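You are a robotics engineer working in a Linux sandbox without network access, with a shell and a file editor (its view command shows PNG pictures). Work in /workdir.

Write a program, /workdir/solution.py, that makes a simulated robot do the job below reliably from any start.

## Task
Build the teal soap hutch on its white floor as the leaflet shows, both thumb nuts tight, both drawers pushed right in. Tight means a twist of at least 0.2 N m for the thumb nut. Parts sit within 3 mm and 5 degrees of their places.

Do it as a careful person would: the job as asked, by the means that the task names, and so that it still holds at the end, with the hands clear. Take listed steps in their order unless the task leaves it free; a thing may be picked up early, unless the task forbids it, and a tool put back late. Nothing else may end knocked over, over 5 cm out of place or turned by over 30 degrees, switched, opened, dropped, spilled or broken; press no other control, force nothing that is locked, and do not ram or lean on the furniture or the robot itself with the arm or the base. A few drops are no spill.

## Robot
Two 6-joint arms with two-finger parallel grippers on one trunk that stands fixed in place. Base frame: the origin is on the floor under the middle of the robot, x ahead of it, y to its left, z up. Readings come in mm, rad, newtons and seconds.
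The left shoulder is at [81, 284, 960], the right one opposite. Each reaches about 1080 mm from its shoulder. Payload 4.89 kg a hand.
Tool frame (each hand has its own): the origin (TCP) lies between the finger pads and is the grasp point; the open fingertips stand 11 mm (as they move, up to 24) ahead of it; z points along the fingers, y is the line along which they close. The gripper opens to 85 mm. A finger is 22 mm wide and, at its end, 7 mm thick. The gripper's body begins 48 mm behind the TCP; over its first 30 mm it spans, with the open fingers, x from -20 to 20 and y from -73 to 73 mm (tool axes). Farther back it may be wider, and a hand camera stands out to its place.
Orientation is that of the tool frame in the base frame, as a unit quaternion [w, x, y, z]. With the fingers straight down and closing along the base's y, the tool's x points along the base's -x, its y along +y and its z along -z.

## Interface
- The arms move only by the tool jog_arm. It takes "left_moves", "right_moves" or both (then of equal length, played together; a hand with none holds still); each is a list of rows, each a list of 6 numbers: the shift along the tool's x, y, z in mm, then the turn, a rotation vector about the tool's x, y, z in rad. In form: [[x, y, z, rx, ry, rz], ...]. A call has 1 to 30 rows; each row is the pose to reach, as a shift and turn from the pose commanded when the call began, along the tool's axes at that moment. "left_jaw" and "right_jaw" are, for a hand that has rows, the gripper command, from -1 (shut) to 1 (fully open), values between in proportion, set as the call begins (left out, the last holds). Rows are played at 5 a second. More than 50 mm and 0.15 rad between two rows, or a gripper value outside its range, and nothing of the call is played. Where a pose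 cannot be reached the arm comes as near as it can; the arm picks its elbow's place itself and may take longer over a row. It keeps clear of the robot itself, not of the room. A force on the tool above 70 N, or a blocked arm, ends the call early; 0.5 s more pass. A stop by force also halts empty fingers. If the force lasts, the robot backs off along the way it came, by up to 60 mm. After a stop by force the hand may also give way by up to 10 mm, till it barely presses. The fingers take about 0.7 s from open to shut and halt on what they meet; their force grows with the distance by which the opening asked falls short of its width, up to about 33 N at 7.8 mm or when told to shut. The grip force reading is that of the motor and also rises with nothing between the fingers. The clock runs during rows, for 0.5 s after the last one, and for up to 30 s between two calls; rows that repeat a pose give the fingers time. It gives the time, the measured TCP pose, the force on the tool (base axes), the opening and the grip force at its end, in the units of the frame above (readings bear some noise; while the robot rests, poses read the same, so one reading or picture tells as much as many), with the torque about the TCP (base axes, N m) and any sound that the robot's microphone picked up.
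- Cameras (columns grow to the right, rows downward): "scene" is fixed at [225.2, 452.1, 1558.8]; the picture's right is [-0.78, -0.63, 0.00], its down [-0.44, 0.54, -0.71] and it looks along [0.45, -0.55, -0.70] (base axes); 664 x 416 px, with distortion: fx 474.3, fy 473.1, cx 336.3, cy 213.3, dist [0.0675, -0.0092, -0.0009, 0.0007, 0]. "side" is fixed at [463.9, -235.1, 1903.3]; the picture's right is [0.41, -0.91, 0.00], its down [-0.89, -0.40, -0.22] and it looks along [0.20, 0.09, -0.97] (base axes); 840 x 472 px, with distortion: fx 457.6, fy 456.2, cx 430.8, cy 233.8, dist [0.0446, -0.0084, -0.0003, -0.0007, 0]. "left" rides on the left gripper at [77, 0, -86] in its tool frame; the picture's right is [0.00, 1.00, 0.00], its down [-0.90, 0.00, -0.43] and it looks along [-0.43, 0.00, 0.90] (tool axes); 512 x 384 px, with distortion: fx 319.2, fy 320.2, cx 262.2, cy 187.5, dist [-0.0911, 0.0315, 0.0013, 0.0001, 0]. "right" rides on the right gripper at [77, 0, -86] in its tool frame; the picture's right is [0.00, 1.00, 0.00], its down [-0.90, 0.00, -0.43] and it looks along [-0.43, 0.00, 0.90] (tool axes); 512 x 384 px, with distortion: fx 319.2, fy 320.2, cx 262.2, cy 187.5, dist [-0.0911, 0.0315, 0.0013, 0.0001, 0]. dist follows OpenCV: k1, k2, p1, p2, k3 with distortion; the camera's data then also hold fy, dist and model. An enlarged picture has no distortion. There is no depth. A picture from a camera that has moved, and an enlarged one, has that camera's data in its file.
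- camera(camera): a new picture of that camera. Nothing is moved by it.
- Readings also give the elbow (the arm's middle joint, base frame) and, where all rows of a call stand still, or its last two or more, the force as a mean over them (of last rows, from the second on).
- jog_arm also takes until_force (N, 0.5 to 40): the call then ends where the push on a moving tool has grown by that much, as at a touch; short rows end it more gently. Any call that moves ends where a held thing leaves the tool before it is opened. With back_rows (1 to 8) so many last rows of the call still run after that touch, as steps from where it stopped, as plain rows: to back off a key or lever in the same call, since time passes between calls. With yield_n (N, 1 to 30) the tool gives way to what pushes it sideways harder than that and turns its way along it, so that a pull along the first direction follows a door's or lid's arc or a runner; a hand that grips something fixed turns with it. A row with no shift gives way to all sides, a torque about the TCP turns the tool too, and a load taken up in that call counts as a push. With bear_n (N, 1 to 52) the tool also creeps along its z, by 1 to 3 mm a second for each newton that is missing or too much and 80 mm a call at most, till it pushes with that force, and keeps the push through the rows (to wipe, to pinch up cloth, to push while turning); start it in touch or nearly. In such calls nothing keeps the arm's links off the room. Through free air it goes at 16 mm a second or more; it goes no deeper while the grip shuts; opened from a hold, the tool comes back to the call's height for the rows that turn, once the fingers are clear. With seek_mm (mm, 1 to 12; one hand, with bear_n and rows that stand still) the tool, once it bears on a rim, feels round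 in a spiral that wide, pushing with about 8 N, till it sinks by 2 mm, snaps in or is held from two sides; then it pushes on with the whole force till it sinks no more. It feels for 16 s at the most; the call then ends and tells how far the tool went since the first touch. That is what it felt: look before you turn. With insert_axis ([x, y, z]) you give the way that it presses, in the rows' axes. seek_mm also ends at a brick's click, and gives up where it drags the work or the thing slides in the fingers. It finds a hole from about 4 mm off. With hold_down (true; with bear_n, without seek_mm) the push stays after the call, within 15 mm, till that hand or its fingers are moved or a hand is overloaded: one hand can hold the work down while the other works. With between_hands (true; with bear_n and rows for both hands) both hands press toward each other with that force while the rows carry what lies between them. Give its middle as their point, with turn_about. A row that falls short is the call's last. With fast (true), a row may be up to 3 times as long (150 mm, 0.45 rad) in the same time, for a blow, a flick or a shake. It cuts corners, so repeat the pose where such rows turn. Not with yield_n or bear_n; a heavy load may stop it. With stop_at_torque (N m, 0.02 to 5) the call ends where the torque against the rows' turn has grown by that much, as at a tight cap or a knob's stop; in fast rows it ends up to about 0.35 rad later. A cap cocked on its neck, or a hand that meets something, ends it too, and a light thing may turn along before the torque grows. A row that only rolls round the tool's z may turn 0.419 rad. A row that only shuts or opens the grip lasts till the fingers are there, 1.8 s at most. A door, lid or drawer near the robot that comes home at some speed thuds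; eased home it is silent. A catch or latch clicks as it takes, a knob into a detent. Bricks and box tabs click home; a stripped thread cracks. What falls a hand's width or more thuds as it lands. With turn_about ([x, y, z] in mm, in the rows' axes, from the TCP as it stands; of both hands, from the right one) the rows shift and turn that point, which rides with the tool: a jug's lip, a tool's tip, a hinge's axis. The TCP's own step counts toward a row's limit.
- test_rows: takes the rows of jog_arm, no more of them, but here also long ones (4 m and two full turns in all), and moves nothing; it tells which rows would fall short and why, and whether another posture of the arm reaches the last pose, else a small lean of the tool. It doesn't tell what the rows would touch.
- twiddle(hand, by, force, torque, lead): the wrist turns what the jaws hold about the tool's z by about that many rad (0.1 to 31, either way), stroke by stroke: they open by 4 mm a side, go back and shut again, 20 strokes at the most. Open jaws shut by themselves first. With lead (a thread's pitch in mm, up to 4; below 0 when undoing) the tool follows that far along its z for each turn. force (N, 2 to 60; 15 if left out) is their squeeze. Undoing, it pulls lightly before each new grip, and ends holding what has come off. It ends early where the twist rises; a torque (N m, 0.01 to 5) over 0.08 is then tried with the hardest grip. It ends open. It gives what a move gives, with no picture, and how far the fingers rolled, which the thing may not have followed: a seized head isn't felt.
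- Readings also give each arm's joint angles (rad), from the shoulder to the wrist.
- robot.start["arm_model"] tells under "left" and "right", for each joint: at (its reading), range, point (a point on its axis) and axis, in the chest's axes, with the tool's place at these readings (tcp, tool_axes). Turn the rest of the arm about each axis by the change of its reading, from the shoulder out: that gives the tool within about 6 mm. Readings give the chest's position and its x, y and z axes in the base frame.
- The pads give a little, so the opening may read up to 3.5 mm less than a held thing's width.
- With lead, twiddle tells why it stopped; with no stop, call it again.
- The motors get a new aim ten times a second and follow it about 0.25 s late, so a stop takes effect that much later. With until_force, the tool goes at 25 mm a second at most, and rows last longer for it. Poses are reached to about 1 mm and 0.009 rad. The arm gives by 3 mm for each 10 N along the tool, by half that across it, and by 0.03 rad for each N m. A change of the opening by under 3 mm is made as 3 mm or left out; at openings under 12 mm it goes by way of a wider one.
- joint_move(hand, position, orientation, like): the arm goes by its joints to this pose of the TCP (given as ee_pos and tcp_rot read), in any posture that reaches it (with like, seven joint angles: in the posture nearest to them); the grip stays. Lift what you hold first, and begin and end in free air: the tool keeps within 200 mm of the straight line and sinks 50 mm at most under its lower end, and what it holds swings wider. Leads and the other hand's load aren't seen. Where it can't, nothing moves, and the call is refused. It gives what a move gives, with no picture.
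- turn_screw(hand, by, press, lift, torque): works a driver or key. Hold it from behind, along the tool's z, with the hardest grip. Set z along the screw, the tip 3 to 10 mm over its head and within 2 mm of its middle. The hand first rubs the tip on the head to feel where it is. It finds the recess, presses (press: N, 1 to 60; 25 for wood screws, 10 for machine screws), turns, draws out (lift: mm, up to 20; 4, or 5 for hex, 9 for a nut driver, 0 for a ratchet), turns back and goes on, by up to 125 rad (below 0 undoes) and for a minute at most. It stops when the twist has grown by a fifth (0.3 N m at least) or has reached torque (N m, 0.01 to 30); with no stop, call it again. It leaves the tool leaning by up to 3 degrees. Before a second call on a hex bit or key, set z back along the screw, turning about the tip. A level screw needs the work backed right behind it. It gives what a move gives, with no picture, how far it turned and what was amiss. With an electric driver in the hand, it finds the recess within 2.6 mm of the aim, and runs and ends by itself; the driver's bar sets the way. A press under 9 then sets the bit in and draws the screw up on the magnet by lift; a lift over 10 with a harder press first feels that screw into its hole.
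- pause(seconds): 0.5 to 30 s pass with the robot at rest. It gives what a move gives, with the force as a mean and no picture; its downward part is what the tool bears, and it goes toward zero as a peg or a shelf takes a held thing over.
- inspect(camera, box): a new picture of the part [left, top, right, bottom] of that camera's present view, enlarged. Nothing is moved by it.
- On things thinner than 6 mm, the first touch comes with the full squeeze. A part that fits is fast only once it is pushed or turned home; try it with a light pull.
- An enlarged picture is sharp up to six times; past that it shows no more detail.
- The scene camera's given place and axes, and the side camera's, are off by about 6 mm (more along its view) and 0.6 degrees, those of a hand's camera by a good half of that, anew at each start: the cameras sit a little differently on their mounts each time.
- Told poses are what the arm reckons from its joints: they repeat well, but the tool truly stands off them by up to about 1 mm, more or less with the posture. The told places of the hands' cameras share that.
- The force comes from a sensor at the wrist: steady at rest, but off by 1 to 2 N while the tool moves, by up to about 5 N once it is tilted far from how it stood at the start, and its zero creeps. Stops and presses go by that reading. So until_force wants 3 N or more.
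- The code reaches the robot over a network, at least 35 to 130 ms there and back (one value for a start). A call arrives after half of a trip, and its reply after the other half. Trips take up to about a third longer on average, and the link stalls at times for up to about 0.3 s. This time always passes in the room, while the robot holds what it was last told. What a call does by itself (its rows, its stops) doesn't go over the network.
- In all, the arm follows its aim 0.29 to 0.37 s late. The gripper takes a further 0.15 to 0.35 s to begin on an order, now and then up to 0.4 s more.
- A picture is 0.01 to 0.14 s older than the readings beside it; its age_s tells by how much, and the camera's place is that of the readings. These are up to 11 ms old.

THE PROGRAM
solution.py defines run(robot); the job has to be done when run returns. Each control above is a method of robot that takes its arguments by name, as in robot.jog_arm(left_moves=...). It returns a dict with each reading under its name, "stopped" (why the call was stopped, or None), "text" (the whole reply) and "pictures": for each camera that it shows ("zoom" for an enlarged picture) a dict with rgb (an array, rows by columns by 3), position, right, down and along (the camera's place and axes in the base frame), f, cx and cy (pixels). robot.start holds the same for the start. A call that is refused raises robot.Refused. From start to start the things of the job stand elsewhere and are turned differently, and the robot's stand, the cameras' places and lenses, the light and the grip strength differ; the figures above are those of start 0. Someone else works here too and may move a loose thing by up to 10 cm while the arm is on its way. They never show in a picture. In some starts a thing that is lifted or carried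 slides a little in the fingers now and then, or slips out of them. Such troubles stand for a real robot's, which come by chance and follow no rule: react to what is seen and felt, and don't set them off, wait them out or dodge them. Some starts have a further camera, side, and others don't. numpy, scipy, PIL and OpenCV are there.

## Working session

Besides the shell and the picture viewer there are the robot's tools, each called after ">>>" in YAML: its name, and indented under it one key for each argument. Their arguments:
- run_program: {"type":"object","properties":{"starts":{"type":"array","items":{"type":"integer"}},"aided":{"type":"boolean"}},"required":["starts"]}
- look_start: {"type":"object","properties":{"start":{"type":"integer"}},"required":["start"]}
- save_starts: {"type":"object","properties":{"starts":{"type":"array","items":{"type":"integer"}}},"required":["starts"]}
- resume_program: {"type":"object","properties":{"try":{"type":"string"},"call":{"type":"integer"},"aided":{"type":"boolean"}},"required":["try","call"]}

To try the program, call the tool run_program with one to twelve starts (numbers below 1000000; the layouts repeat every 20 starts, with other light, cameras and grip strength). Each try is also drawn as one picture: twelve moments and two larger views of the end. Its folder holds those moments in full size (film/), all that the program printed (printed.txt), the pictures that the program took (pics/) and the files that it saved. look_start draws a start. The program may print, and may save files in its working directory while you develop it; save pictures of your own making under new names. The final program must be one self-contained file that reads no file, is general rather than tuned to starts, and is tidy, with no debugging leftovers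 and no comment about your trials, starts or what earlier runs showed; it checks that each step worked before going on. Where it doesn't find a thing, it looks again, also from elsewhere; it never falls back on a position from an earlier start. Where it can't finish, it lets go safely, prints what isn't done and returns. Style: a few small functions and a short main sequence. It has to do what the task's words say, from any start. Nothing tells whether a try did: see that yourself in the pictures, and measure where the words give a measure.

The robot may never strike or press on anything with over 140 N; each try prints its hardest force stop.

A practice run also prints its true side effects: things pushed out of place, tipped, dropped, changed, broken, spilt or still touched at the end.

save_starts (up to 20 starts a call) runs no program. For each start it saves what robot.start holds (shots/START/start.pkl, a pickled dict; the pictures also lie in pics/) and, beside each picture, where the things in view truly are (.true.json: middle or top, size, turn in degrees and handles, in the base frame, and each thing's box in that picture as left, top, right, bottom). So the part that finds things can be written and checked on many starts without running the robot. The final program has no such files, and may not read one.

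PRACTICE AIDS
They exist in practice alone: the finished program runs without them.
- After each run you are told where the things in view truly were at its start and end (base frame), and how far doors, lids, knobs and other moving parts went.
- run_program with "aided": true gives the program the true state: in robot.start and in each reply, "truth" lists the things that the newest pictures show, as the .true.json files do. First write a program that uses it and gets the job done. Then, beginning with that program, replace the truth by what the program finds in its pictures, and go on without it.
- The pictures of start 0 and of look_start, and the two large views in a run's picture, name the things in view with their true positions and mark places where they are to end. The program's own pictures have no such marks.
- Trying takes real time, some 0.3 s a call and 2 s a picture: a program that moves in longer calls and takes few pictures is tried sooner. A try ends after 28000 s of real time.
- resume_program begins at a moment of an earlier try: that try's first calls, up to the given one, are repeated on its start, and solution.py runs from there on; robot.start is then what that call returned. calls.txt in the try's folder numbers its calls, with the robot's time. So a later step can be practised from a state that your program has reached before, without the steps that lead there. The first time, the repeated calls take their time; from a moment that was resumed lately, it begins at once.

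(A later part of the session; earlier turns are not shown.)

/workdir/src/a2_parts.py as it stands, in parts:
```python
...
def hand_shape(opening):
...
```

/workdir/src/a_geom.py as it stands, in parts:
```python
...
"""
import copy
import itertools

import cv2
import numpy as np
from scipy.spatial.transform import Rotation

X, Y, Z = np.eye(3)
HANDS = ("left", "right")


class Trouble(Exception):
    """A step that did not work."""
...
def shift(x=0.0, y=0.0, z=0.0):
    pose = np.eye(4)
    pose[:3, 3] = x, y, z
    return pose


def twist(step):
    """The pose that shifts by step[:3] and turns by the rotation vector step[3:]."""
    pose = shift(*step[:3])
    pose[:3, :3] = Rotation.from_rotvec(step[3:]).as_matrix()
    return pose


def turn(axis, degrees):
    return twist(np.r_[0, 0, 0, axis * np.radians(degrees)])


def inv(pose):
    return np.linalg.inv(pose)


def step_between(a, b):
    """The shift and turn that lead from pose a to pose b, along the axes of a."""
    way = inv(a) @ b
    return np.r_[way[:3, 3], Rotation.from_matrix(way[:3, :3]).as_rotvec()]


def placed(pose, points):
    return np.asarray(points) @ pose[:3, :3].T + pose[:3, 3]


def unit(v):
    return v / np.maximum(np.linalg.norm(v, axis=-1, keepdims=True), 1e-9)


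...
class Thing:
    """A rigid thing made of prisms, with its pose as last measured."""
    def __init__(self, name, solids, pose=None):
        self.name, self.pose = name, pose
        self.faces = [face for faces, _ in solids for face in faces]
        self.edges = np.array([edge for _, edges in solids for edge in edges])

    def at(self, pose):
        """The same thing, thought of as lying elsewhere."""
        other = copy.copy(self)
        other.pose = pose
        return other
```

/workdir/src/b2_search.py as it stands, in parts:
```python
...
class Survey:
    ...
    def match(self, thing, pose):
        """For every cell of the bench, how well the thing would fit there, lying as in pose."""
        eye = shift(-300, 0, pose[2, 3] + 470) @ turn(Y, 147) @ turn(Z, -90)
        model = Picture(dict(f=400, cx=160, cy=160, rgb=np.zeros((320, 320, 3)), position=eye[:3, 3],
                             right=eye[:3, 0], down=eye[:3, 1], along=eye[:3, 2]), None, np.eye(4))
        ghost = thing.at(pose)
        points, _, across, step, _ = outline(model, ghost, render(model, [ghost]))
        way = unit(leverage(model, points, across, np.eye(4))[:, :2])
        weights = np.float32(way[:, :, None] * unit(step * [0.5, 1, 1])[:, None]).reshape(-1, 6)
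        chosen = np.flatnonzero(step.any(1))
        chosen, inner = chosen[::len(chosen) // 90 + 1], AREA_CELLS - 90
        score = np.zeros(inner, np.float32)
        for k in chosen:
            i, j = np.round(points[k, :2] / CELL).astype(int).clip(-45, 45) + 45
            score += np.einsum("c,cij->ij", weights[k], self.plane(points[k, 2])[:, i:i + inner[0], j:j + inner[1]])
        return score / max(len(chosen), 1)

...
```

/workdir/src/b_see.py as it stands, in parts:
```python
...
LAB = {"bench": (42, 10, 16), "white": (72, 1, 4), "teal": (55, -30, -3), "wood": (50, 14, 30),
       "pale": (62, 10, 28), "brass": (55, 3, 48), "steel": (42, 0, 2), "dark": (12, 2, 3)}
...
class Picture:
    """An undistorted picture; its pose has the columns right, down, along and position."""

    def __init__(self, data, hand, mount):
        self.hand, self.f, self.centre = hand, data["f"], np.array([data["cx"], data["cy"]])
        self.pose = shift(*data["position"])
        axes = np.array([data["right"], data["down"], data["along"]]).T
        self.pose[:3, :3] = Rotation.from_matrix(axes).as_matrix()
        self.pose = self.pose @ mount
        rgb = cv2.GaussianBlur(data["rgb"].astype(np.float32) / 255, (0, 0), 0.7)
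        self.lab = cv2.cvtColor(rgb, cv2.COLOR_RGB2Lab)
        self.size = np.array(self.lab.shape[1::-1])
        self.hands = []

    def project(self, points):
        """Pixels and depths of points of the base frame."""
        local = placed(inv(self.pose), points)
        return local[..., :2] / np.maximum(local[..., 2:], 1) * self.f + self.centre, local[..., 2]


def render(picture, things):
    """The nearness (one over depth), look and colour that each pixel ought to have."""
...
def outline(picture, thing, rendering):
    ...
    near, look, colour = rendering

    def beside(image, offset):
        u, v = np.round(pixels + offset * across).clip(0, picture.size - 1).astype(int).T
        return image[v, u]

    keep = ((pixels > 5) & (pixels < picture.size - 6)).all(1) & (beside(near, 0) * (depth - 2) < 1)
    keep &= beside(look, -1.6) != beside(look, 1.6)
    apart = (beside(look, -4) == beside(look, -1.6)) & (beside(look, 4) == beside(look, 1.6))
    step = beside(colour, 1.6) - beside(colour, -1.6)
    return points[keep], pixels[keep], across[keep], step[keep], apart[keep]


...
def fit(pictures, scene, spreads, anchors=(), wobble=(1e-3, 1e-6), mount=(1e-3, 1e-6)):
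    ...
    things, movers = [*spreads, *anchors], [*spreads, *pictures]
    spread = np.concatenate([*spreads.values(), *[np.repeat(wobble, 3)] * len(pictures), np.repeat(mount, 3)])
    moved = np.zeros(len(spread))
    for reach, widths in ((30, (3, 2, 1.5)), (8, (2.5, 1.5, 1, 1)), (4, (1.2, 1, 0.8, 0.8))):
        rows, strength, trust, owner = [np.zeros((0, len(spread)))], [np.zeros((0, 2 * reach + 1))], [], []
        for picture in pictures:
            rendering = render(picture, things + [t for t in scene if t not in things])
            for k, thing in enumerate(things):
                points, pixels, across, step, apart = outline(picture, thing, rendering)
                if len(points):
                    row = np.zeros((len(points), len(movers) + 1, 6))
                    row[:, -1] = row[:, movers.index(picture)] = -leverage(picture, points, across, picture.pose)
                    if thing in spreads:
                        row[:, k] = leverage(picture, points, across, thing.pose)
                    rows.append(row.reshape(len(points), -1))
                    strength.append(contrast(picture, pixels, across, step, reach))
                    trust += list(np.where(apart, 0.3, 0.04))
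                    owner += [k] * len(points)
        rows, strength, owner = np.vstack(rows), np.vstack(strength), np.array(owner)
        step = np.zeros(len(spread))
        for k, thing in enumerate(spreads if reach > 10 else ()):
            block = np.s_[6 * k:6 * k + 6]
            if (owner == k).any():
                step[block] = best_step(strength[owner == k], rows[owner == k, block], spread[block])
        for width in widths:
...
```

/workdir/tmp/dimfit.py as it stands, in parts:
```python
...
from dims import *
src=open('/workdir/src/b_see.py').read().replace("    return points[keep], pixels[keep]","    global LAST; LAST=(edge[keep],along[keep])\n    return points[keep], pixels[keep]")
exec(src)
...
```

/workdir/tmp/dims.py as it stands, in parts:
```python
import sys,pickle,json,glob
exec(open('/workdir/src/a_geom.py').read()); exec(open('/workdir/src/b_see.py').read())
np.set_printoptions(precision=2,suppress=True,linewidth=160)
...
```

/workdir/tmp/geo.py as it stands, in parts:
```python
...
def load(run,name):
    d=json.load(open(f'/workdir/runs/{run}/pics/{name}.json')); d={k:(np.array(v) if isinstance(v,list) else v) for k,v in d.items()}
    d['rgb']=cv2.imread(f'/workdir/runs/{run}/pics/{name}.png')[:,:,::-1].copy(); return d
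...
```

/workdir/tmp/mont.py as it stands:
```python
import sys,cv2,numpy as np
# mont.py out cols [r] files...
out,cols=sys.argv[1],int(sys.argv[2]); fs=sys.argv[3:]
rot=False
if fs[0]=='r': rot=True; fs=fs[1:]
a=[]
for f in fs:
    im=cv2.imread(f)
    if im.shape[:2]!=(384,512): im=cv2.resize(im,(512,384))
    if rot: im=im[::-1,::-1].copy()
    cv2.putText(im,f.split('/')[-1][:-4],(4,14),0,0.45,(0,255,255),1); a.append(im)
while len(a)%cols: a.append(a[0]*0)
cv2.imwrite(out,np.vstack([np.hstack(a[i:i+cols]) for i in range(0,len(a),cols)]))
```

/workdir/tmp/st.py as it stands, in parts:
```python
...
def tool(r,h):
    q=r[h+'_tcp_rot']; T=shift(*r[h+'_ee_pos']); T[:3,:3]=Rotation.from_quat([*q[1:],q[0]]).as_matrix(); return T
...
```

View /workdir/start0/pics/000_scene.png

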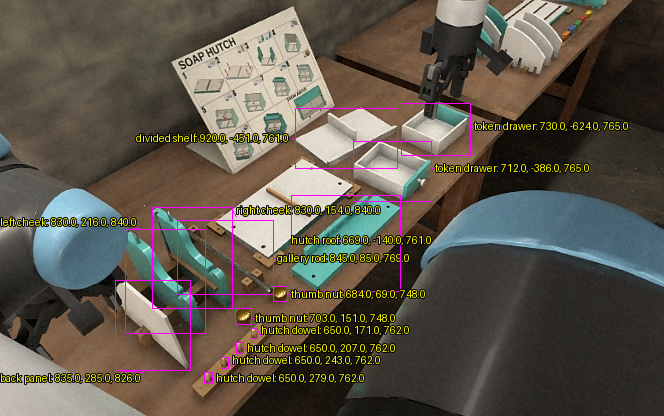

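View /workdir/start0/pics/000_side.png

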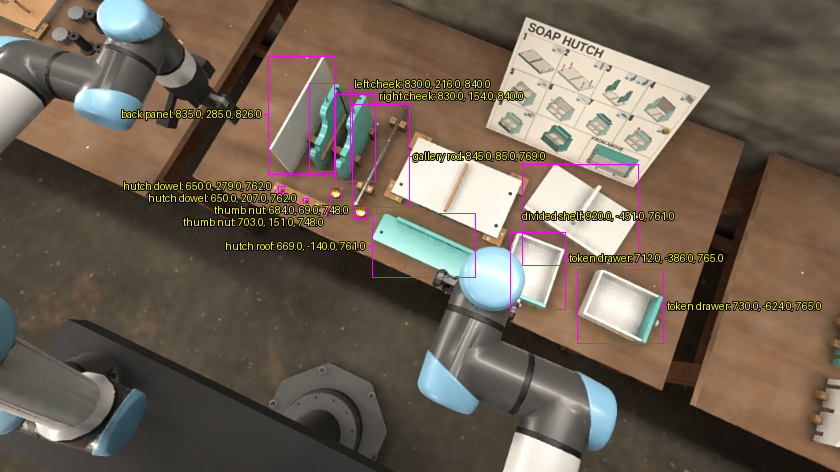

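```bash
cd /workdir; ls runs; ls runs/008_start16/pics | head -50; cat runs/008_start16/calls.txt | head -8; sed -n 1,200p tmp/dims.py | grep -n "def things_of" -A22; python - <<'E'
import pickle
s=pickle.load(open('shots/0/start.pkl','rb')); print([k for k in s]); print(s['arm_model']['left']); print({k:v for k,v in s['pictures']['left'].items() if k!='rgb'})
import json; print(json.load(open([f for f in __import__('glob').glob('shots/0/**/*.true.json',recursive=True)][0])))
E
```

```text
002_start2
003_start0
004_start0
005_start0
006_start0
007_start0
008_start0
008_start11
008_start12
008_start16
008_start18
008_start2
008_start5
008_start7
000_left.json
000_left.png
000_right.json
000_right.png
000_scene.json
000_scene.png
000_side.json
000_side.png
004_zoom.json
004_zoom.png
005_zoom.json
005_zoom.png
008_zoom.json
008_zoom.png
009_zoom.json
009_zoom.png
012_zoom.json
012_zoom.png
014_zoom.json
014_zoom.png
017_zoom.json
017_zoom.png
019_zoom.json
019_zoom.png
022_zoom.json
022_zoom.png
024_zoom.json
024_zoom.png
027_zoom.json
027_zoom.png
031_zoom.json
031_zoom.png
033_zoom.json
033_zoom.png
036_zoom.json
036_zoom.png
038_zoom.json
038_zoom.png
040_zoom.json
040_zoom.png
1 2.9 s jog_arm
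2 5.4 s jog_arm
3 5.4 s inspect
4 5.5 s inspect
5 7.8 s jog_arm
6 10.1 s jog_arm
7 10.1 s inspect
8 10.2 s inspect
29:def things_of(T,f,d=D):
30-    M=models(d); out=[Thing('floor',M['floor'],shift(f[0],f[1],740))]
31-    for t in T:
32-        n=t['name'];c=t['centre'];P=lambda z,yaw=t['yaw']+90:shift(c[0],c[1],z)@turn(Z,yaw)
33-        if n=='left cheek': out.append(Thing(n,M[n],P(745)@shift(0,4,0)))
34-        if n=='right cheek': out.append(Thing(n,M[n],P(745)@shift(0,-4,0)))
35-        if n=='back panel': out.append(Thing('panel',M['panel'],P(745)))
36-        if n=='divided shelf': out.append(Thing('shelf',M['shelf'],P(740)))
37-        if n=='hutch roof': out.append(Thing('roof',M['roof'],P(740)))
38-        if n=='token drawer': out.append(Thing('drawer',M['drawer'],P(740)@shift(9,0,0)))
39-        if n=='gallery rod': out.append(Thing('rod',M['rod'],P(769)))
40-        if n=='thumb nut': out.append(Thing('nut',M['nut'],P(740)))
41-    out.append(Thing('rack',M['rack'],shift(f[0]-200,f[1]+355,740)))
42-    return out
43-def overlay(p,things,rgb,k=1):
44-    im=cv2.resize(rgb[:,:,::-1],None,fx=k,fy=k,interpolation=cv2.INTER_CUBIC); r=render(p,things)
45-    for t in things:
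46-        pts,px,ac,st,ap=outline(p,t,r)
47-        if not len(pts): continue
48-        o,w=nearest_peaks(contrast(p,px,ac,st,4),np.zeros(len(px)),0.8)
49-        for q,ww in zip(px,w):
50-            u,v=np.round((q+.5)*k-.5).astype(int); im[v:v+k,u:u+k]=(0,255,0) if ww>0.2 else (0,0,255)
51-    return im[::-1,::-1].copy()
['stopped', 'text', 't', 'left_ee_pos', 'left_tcp_rot', 'left_ft_force', 'left_ft_torque', 'left_opening', 'left_gripper_force', 'left_joint angles', 'left_elbow', 'right_ee_pos', 'right_tcp_rot', 'right_ft_force', 'right_ft_torque', 'right_opening', 'right_gripper_force', 'right_joint angles', 'right_elbow', 'chest position', 'chest axes', 'pictures', 'arm_model']
{'at': [-0.15324, 0.38537, 0.0, 1.47271, 1.85808, 1.57045, -0.15307], 'range': [[-2.96706, 2.96706], [-1.65806, 1.95477], [0.0, 0.0], [0.03491, 2.86234], [-1.15192, 4.76475], [-2.96706, 2.96706], [-3.05433, 3.05433]], 'point': [[60.0, 420.0, 0.0], [81.1, 283.6, 0.0], [81.1, 283.6, 0.0], [219.0, 437.5, 393.8], [590.5, 494.9, 282.8], [609.9, 369.4, 282.8], [708.7, 384.6, 182.8]], 'axis': [[0.0, 0.0, -1.0], [-0.1527, 0.9883, 0.0], [0.0, 0.0, 0.0], [-0.1527, 0.9883, 0.0], [0.1527, -0.9883, 0.0], [0.9883, 0.1527, 0.0], [-0.0001, 0.0004, 1.0]], 'slides': [False, False, False, False, False, False, False], 'tcp': [708.7, 384.5, 40.7], 'tool_axes': [[-1.0, -0.0003, -0.0001], [-0.0003, 1.0, -0.0004], [0.0001, -0.0004, -1.0]]}
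{'position': array([ 631.4,  383.7, 1086.8]), 'right': array([-1.e-04,  1.e+00, -1.e-03]), 'down': array([9.020e-01, 6.000e-04, 4.318e-01]), 'along': array([ 4.318e-01, -9.000e-04, -9.020e-01]), 'f': 319.2, 'cx': 262.2, 'cy': 187.5, 'fy': 320.2, 'dist': array([-0.0911,  0.0315,  0.0013,  0.0001,  0.    ]), 'model': 'radial', 'age_s': 0.029}
{'time_s': 0.0, 'things': [{'name': 'hutch dowel', 'centre': [650.0, 279.0, 762.0], 'size': [8.0, 8.0, 35.0], 'yaw': -90.0, 'tilt': 0, 'foot_top_z': [745.0, 780.0], 'box': [278, 186, 284, 192]}, {'name': 'hutch dowel', 'centre': [650.0, 243.0, 762.0], 'size': [8.0, 8.0, 35.0], 'yaw': -90.0, 'tilt': 0, 'foot_top_z': [745.0, 780.0]}, {'name': 'hutch dowel', 'centre': [650.0, 207.0, 762.0], 'size': [8.0, 8.0, 35.0], 'yaw': -90.0, 'tilt': 0, 'foot_top_z': [745.0, 780.0], 'box': [303, 198, 308, 203]}, {'name': 'hutch dowel', 'centre': [650.0, 171.0, 762.0], 'size': [8.0, 8.0, 35.0], 'yaw': -90.0, 'tilt': 0, 'foot_top_z': [745.0, 780.0]}, {'name': 'left cheek', 'centre': [830.0, 216.0, 840.0], 'size': [23.0, 170.0, 191.0], 'yaw': -90.0, 'tilt': 0, 'foot_top_z': [745.0, 936.0], 'box': [309, 83, 350, 171]}, {'name': 'right cheek', 'centre': [830.0, 154.0, 840.0], 'size': [23.0, 170.0, 191.0], 'yaw': -90.0, 'tilt': 0, 'foot_top_z': [745.0, 936.0], 'box': [335, 94, 375, 181]}, {'name': 'back panel', 'centre': [835.0, 285.0, 826.0], 'size': [265.0, 6.0, 163.0], 'yaw': 0.0, 'tilt': 0, 'foot_top_z': [745.0, 908.0], 'box': [268, 56, 334, 174]}, {'name': 'divided shelf', 'centre': [920.0, -451.0, 761.0], 'size': [253.0, 154.0, 42.0], 'yaw': -101.0, 'tilt': 0, 'foot_top_z': [740.0, 782.0], 'box': [522, 164, 638, 265]}, {'name': 'token drawer', 'centre': [712.0, -386.0, 765.0], 'size': [121.0, 171.0, 50.0], 'yaw': -87.0, 'tilt': 0, 'foot_top_z': [740.0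, 790.0], 'box': [510, 232, 565, 309]}, {'name': 'token drawer', 'centre': [730.0, -624.0, 765.0], 'size': [121.0, 171.0, 50.0], 'yaw': -2.0, 'tilt': 0, 'foot_top_z': [740.0, 790.0], 'box': [577, 269, 663, 343]}, {'name': 'gallery rod', 'centre': [845.0, 85.0, 769.0], 'size': [309.0, 16.0, 16.0], 'yaw': 0.0, 'tilt': 0, 'foot_top_z': [761.0, 777.0], 'box': [352, 104, 409, 207]}, {'name': 'hutch roof', 'centre': [669.0, -140.0, 761.0], 'size': [300.0, 75.0, 43.0], 'yaw': -91.0, 'tilt': 0, 'foot_top_z': [740.0, 783.0], 'box': [372, 213, 475, 277]}, {'name': 'thumb nut', 'centre': [684.0, 69.0, 748.0], 'size': [27.0, 27.0, 17.0], 'yaw': -171.0, 'tilt': 0, 'foot_top_z': [740.0, 757.0], 'box': [355, 207, 366, 218]}, {'name': 'thumb nut', 'centre': [703.0, 151.0, 748.0], 'size': [27.0, 27.0, 17.0], 'yaw': 168.0, 'tilt': 0, 'foot_top_z': [740.0, 757.0], 'box': [330, 187, 341, 199]}]}
```

```bash
cd /workdir; python tmp/mont.py tmp/m1.png 2 r runs/008_start16/pics/{008,009,038,040}_zoom.png; python - <<'E'
import cv2
a=cv2.imread('/workdir/tmp/m1.png'); cv2.imwrite('/workdir/tmp/m1.png',cv2.resize(a,None,fx=1.3,fy=1.3,interpolation=cv2.INTER_CUBIC))
E
```

```text
(no output)
```

View /workdir/tmp/m1.png

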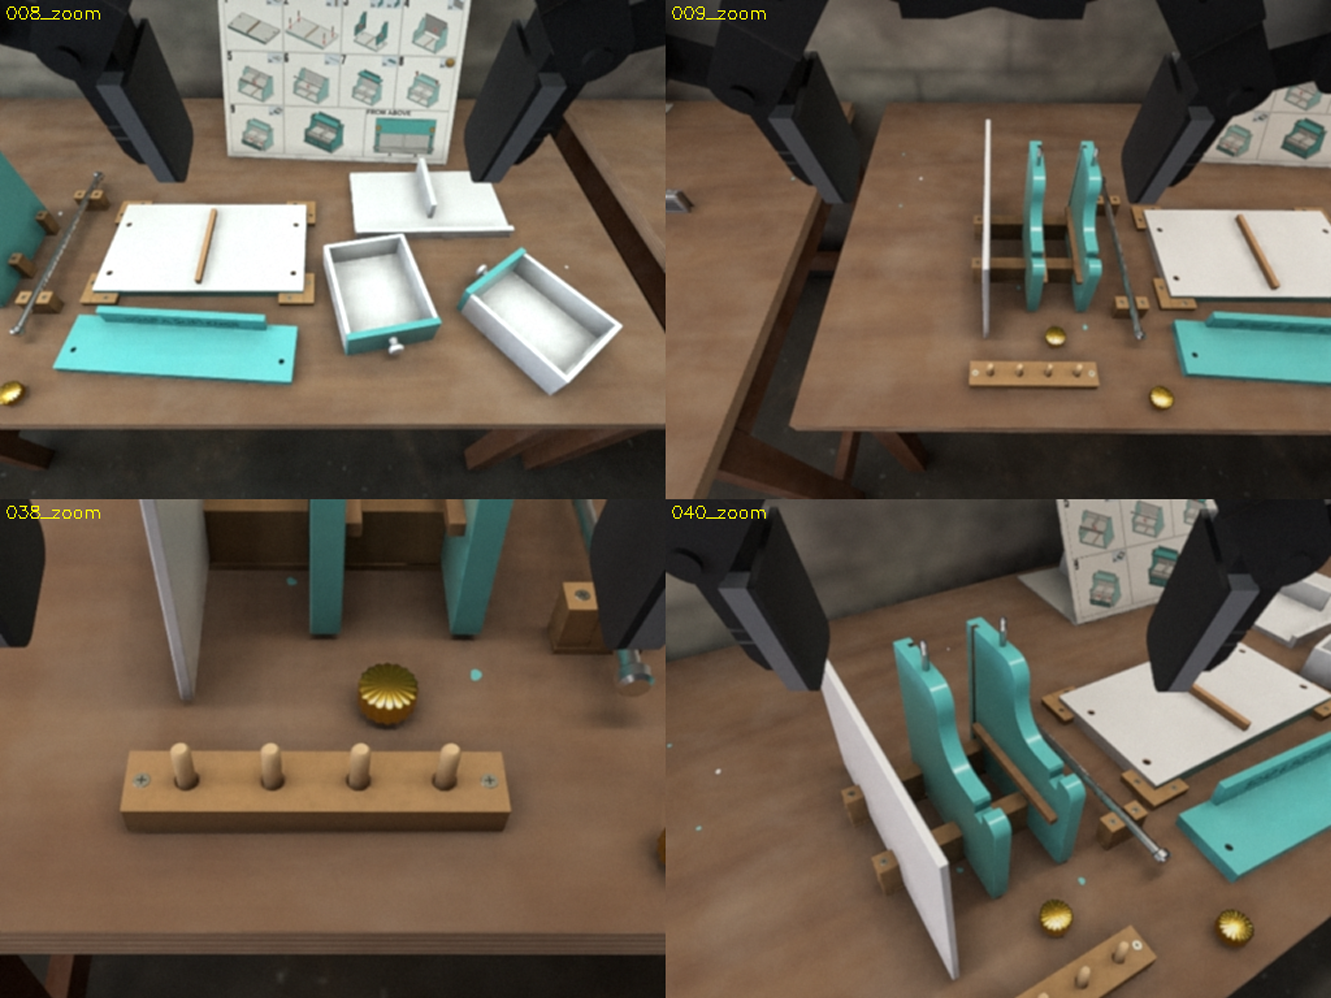

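```bash
cd /workdir; python - <<'E'
import re
p='src/a_geom.py'; s=open(p).read()
s=s.replace('''X, Y, Z = np.eye(3)
HANDS = ("left", "right")
''','''X, Y, Z = np.eye(3)
SAME = np.eye(4)
BENCH = 740.0
''')
s=s.replace('''def turn(axis, degrees):
    return twist(np.r_[0, 0, 0, axis * np.radians(degrees)])
''','''def turn(axis, degrees):
    pose = np.eye(4)
    pose[:3, :3] = cv2.Rodrigues(axis * np.radians(degrees))[0]
    return pose


def turn_at(point, axis, degrees):
    return shift(*point) @ turn(axis, degrees) @ inv(shift(*point))
''')
s=s.replace('''def placed(pose, points):''','''def apart(a, b):
    """How far two poses lie apart, in mm and degrees."""
    step = step_between(a, b)
    return np.linalg.norm(step[:3]), np.degrees(np.linalg.norm(step[3:]))


def placed(pose, points):''')
s=s.replace('''        self.edges = np.array([edge for _, edges in solids for edge in edges])
''','''        self.edges = np.array([edge for _, edges in solids for edge in edges])
        ends = [np.array(edges)[:, :2].reshape(-1, 3) for _, edges in solids]
        self.boxes = np.array([(corners.min(0), corners.max(0)) for corners in ends])
        self.dots = np.vstack([np.linspace(a, b, int(np.linalg.norm(b - a) / 12) + 2) for a, b, _, _ in self.edges])
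        self.dots = self.dots[np.unique(np.round(self.dots / 3), axis=0, return_index=True)[1]]

    def points(self):
        return placed(self.pose, self.dots)

    def distance(self, points):
        """How far each point lies outside the boxes round the solids."""
        local = placed(inv(self.pose), points)[:, None]
        out = np.maximum(self.boxes[:, 0] - local, local - self.boxes[:, 1])
        return (np.linalg.norm(np.maximum(out, 0), axis=2) + np.minimum(out.max(2), 0)).min(1)
''')
s=s.replace('''    pose[:3, :3] = Rotation.from_rotvec(step[3:]).as_matrix()
''','''    pose[:3, :3] = cv2.Rodrigues(np.array(step[3:], float))[0]
''')
open(p,'w').write(s)
E
cat > src/c_arm.py <<'E'


# ---------------------------------------------------------------- the arms

UPPER_ARM, FOREARM, WRIST_OFFSET, WRIST_LINK, WRIST_TO_TCP = 425, 392, 134, 100, 242
WIDE = 85.0


@functools.lru_cache
def gripper(opening):
    return Thing("gripper", hand_shape(opening))


class Arm:
    """One arm with its gripper and camera.

    Its posture is told by six numbers: the bearing, radius and height of the wrist, seen from
    the shoulder, and the pitch, lean and roll of the tool.
    """

    def __init__(self, cell, name, side):
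        self.cell, self.name, self.side = cell, name, side
        self.shoulder = shift(*cell.reading["chest position"]) @ shift(60, 420 * side)
        self.lens = Picture(cell.reading["pictures"][name], SAME)
        self.camera, self.mount = inv(self.pose) @ self.lens.pose, SAME
        self.load = self.grip = None
        self.rest = shift(430, 470 * side, BENCH + 420) @ fingers_down(0, 10)

    def read(self, what):
        return np.array(self.cell.reading[f"{self.name}_{what}"], float)

    @property
    def pose(self):
        pose = shift(*self.read("ee_pos"))
        pose[:3, :3] = Rotation.from_quat(np.roll(self.read("tcp_rot"), -1)).as_matrix()
        return pose

    @property
    def opening(self):
        return float(self.read("opening").clip(0, WIDE))

    @property
    def other(self):
        return next(arm for arm in self.cell.arms if arm is not self)

    def posture(self, pose):
        x, y, z = placed(inv(self.shoulder) @ pose, -WRIST_TO_TCP * Z)
        radius = np.sqrt(max(x * x + y * y - WRIST_OFFSET ** 2, 1))
        bearing = np.degrees(np.arctan2(y, x) + self.side * np.arctan2(WRIST_OFFSET, radius))
        axes = turn(Z, -bearing) @ pose @ turn(Y, 180)
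        angles = np.arctan2(axes[0, 2], axes[2, 2]), np.arcsin(-axes[1, 2].clip(-1, 1)), np.arctan2(axes[1, 0], axes[1, 1])
        return np.r_[bearing, radius - WRIST_LINK * np.cos(angles[0]), z + WRIST_LINK * np.sin(angles[0]), np.degrees(angles)]

    def chain(self, posture):
        """The tool's pose in a posture, and balls (centre and radius) that fill out the arm."""
        bearing, radius, height, pitch, lean, roll = posture
        plane, across = self.shoulder @ turn(Z, bearing), -self.side * WRIST_OFFSET
        link = plane @ shift(radius, across, height) @ turn(Y, pitch)
        hand = link @ shift(WRIST_LINK) @ turn(X, lean) @ turn(Z, roll) @ turn(Y, 180) @ shift(z=WRIST_TO_TCP)
        span = np.hypot(radius, height)
        rise = np.arctan2(height, radius) + np.arccos(min((span ** 2 + UPPER_ARM ** 2 - FOREARM ** 2) / (2 * span * UPPER_ARM), 1))
        elbow, wrist = UPPER_ARM * np.array([np.cos(rise), 0, np.sin(rise)]), np.array([radius, 0, height])
        centres = np.vstack([placed(plane, np.linspace(elbow, wrist, 8)),
                             placed(plane, np.linspace(wrist - 0.15 * across * Y, wrist + 0.7 * across * Y, 4)),
                             placed(link, np.outer((-20, 25, 70), X)),
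                             placed(hand, np.outer((-265, -220, -175, -130), Z))])
        return hand, np.c_[centres, np.full(len(centres), 50)]

    def spare(self, pose):
        """About how many mm the arm has to spare in this pose; below 0 it is out of reach."""
        bearing, radius, height, pitch, lean, roll = self.posture(pose)
        return min(UPPER_ARM + FOREARM - np.hypot(radius, height), radius - 220, 6 * (170 - abs(roll)),
                   6 * (72 - abs(lean)), 6 * (70 - abs(pitch + 20)), 6 * (80 - abs(bearing)))

    def balls(self, pose):
        hand = [(0, 0, -10, 45), (0, 35, -70, 45), (0, -35, -70, 45), (70, 0, -98, 35)]
        return np.vstack([self.chain(self.posture(pose))[1], [(*placed(pose, ball[:3]), ball[3]) for ball in hand]])

    def gaps(self, pose, opening, things, load=None, balls=None):
        """The room that the arm and its load, at this pose, leave to the bench, to things and to balls."""
        dots = [placed(pose, gripper(round(opening)).dots)]
        dots += [load.at(pose @ inv(self.grip)).points()] if load else []
        body = np.vstack([np.insert(np.vstack(dots), 3, 0, axis=1), self.chain(self.posture(pose))[1]])
        low, high = (body[:, :3] - body[:, 3:]).min(0), (body[:, :3] + body[:, 3:]).max(0)
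        gaps = [low[2] - BENCH]
        for thing in things:
            points = thing.points()
            if (points.min(0) < high + 60).all() and (points.max(0) > low - 60).all():
                gaps.append((thing.distance(body[:, :3]) - body[:, 3]).min())
        if balls is not None:
            gaps.append((cdist(body[:, :3], balls[:, :3]) - body[:, 3:] - balls[:, 3]).min() - 25)
        return np.array(gaps)

    def call(self, control, **options):
        self.cell.reading.update(getattr(self.cell.robot, control)(**options))
        for arm in self.cell.arms:
            if arm.load:
                arm.load.pose = arm.pose @ inv(arm.grip)
        return self.cell.reading["stopped"]

    def play(self, poses, opening=None, **options):
        """Moves the tool through the poses, one a row; gives why it was stopped, if it was."""
        if opening is not None:
            options[f"{self.name}_jaw"] = float(np.clip(2 * opening / WIDE - 1, -1, 1))
        start = self.pose
        for k in range(0, len(poses), 30):
            rows = [step_between(start, pose).tolist() for pose in poses[k:k + 30]]
            stopped = self.call("jog_arm", **{f"{self.name}_moves": rows}, **options)
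            if stopped:
                return stopped
            start = poses[k:k + 30][-1]
        return None

    def slide(self, goal, stride=25.0, **options):
        """Moves the tool in a straight line, by stride a row."""
        start = self.pose
        step = step_between(start, goal)
        count = int(max(np.linalg.norm(step[:3]), np.linalg.norm(step[3:]) * 300) / stride) + 1
        return self.play([start @ twist(step * min(k / count, 1)) for k in range(1, count + 2)], **options)

    def settle(self, goal):
        """Brings the tool to a pose close by as exactly as it goes."""
        for _ in range(3):
            distance, angle = apart(self.pose, goal)
            if distance > 0.35 or angle > 0.2:
                self.slide(goal, 8)

    def jaws(self, opening):
        self.play([self.pose] * 3, opening)

    def route(self, goal):
        """Rows that lead to the goal, over and in front of what is in the way, or None."""
        ends = np.array([self.posture(self.pose), self.posture(goal)])
        things, balls = [t for t in self.cell.things if t is not self.load], self.other.balls(self.other.pose)
        best, least = None, np.inf
        for up, back in sorted(itertools.product((0, 50, 110, 180, 260), (0, 90, 190)), key=sum):
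            cost = (up + back) / 300
            if cost >= least:
                break
            vias = ends + [0, -back, up, 0, 0, 0]
            vias[:, 1] = np.minimum(vias[:, 1], np.sqrt(np.maximum((UPPER_ARM + FOREARM - 12) ** 2 - vias[:, 2] ** 2, 0)))
            poses = self.rows_through([ends[0], *vias, ends[1]] if cost else ends)
            for pose in poses[:-1]:
                gaps = self.gaps(pose, self.opening, things, self.load, balls)
                cost += np.exp(1.5 - gaps / 7).sum() if gaps.min() > 2 else np.inf
                if cost >= least:
                    break
            else:
                best, least = poses, cost
        return best

    def rows_through(self, postures):
        poses = []
        for a, b in zip(postures, postures[1:]):
            marks = [self.chain(posture)[0] for posture in np.linspace(a, b, 9)]
            longest = max(max(np.array(apart(*pair)) / (36, 6.5)) for pair in zip(marks, marks[1:]))
            poses += [self.chain(posture)[0] for posture in np.linspace(a, b, int(8 * longest) + 2)[1:]]
        return poses

    def travel(self, goal, opening=None):
        """Takes the tool through free air to the goal; the other arm makes room if it has to."""
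        poses = self.route(goal)
        if poses is None and not self.other.load and apart(self.other.pose, self.other.rest)[0] > 20:
            self.other.travel(self.other.rest)
            poses = self.route(goal)
        if poses is None:
            raise Trouble(f"the {self.name} arm finds no free way")
        stopped = self.play(poses + [goal], opening)
        if stopped or apart(self.pose, goal)[0] > 8:
            raise Trouble(f"the {self.name} arm stopped on its way ({stopped})")

    def snap(self, points=None):
        """A picture by this hand's camera, enlarged to show the points."""
        low, high = np.zeros(2), self.lens.size
        if points is not None:
            self.lens.pose = self.pose @ self.camera
            pixels = self.lens.project(points)[0].clip(0, high)
            half = np.maximum(np.ptp(pixels, axis=0) / 2 + 10, high / 12)
            middle = (pixels.min(0) + pixels.max(0)) / 2
            low, high = np.maximum(middle - half, 0), np.minimum(middle + half, high)
        reply = self.cell.robot.inspect(camera=self.name, box=[int(v) for v in (*low, *high)])
        picture = Picture(reply["pictures"]["zoom"], self.mount)
        picture.hands = [gripper(round(arm.opening)).at(arm.pose) for arm in self.cell.arms]
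        return picture

    def eye_pose(self, target, yaw, pitch, distance):
        """The tool's pose from which the camera sees the target a little off the fingers."""
        sight = self.camera @ turn(X, 5)
        pose = fingers_down(yaw, pitch - np.degrees(np.arccos(sight[2, 2])))
        return shift(*(target - placed(pose @ sight, distance * Z))) @ pose

    def watch(self, points, way, distance=420.0, keep_off=()):
        """Takes the camera to where it has a free view of the points, from about the given way."""
        target, options = points.mean(0), []
        balls = np.vstack([self.other.balls(pose) for pose in (self.other.pose, *keep_off)])
        for yaw, pitch, far in itertools.product(range(-135, 136, 15), (15, 30, 42, 54, 66), (1, 1.3, 1.7, 2.2)):
            pose = self.eye_pose(target, yaw, pitch, far * distance)
            if self.spare(pose) > 25:
                eye = (pose @ self.camera)[:3, 3]
                rays = np.linspace(points, eye, 20)[2:]
                hidden = (cdist(rays.reshape(-1, 3), balls[:, :3]) < balls[:, 3]).any(1).reshape(len(rays), -1)
                for thing in self.cell.things:
                    hidden |= (thing.distance(rays.reshape(-1, 3)) < 0).reshape(hidden.shape)
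                cost = 1 - unit(target - eye) @ unit(way) + 0.3 * far + hidden.any(0).mean()
                options.append((cost + apart(self.pose, pose)[0] / 4000, len(options), pose))
        for _, _, pose in sorted(options):
            if self.gaps(pose, WIDE, self.cell.things, balls=balls).min() > 35 and self.route(pose):
                return self.travel(pose, WIDE)
        raise Trouble(f"the {self.name} camera finds no view")
E
python - <<'E'
p='/workdir/src/a_geom.py'; s=open(p).read()
s=s.replace("import copy\nimport itertools\n","import copy\nimport functools\nimport itertools\n").replace("from scipy.spatial.transform","from scipy.spatial.distance import cdist\nfrom scipy.spatial.transform")
s=s.replace('''def inv(pose):''','''def fingers_down(yaw, tilt):
    """The tool with its fingers down, tilted forward about the line along which they close."""
    return turn(Z, yaw) @ turn(Y, 180 - tilt)


def inv(pose):''')
open(p,'w').write(s)
p='/workdir/src/b_see.py'; s=open(p).read()
s=s.replace('''    def __init__(self, data, hand, mount):
        self.hand, self.f, self.centre = hand, data["f"], np.array([data["cx"], data["cy"]])''','''    def __init__(self, data, mount):
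        self.f, self.centre = data["f"], np.array([data["cx"], data["cy"]])''')
s=s.replace("apart = (beside","alone = (beside").replace("step[keep], apart[keep]","step[keep], alone[keep]").replace("step, apart = outline","step, alone = outline").replace("np.where(apart,","np.where(alone,")
s+='''

def hue(lab):
    """Which of a few plain colours each pixel is nearest to, however brightly it is lit."""
    plain = np.array([LAB[colour] for colour in ("bench", "white", "teal", "brass")], float)
    return cdist(*(c[:, 1:] / (c[:, :1] + 16) for c in (lab, plain))).argmin(1)


def colour_share(pictures, thing, scene):
    """The share of a thing's pixels that have the colour they ought to."""
    others, right = [t for t in scene if t is not thing], []
    for picture in pictures:
        near, _, colour = render(picture, others + [thing])
        mine = near > render(picture, others)[0]
        right += list(hue(picture.lab[mine]) == hue(colour[mine]))
    return sum(right) / (len(right) + 5)
'''
open(p,'w').write(s)
p='/workdir/src/b2_search.py'; s=open(p).read()
s=s.replace("along=eye[:3, 2]), None, np.eye(4))","along=eye[:3, 2]), SAME)").replace("across, np.eye(4))","across, SAME)")
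open(p,'w').write(s)
E
```

```text
(no output)
```

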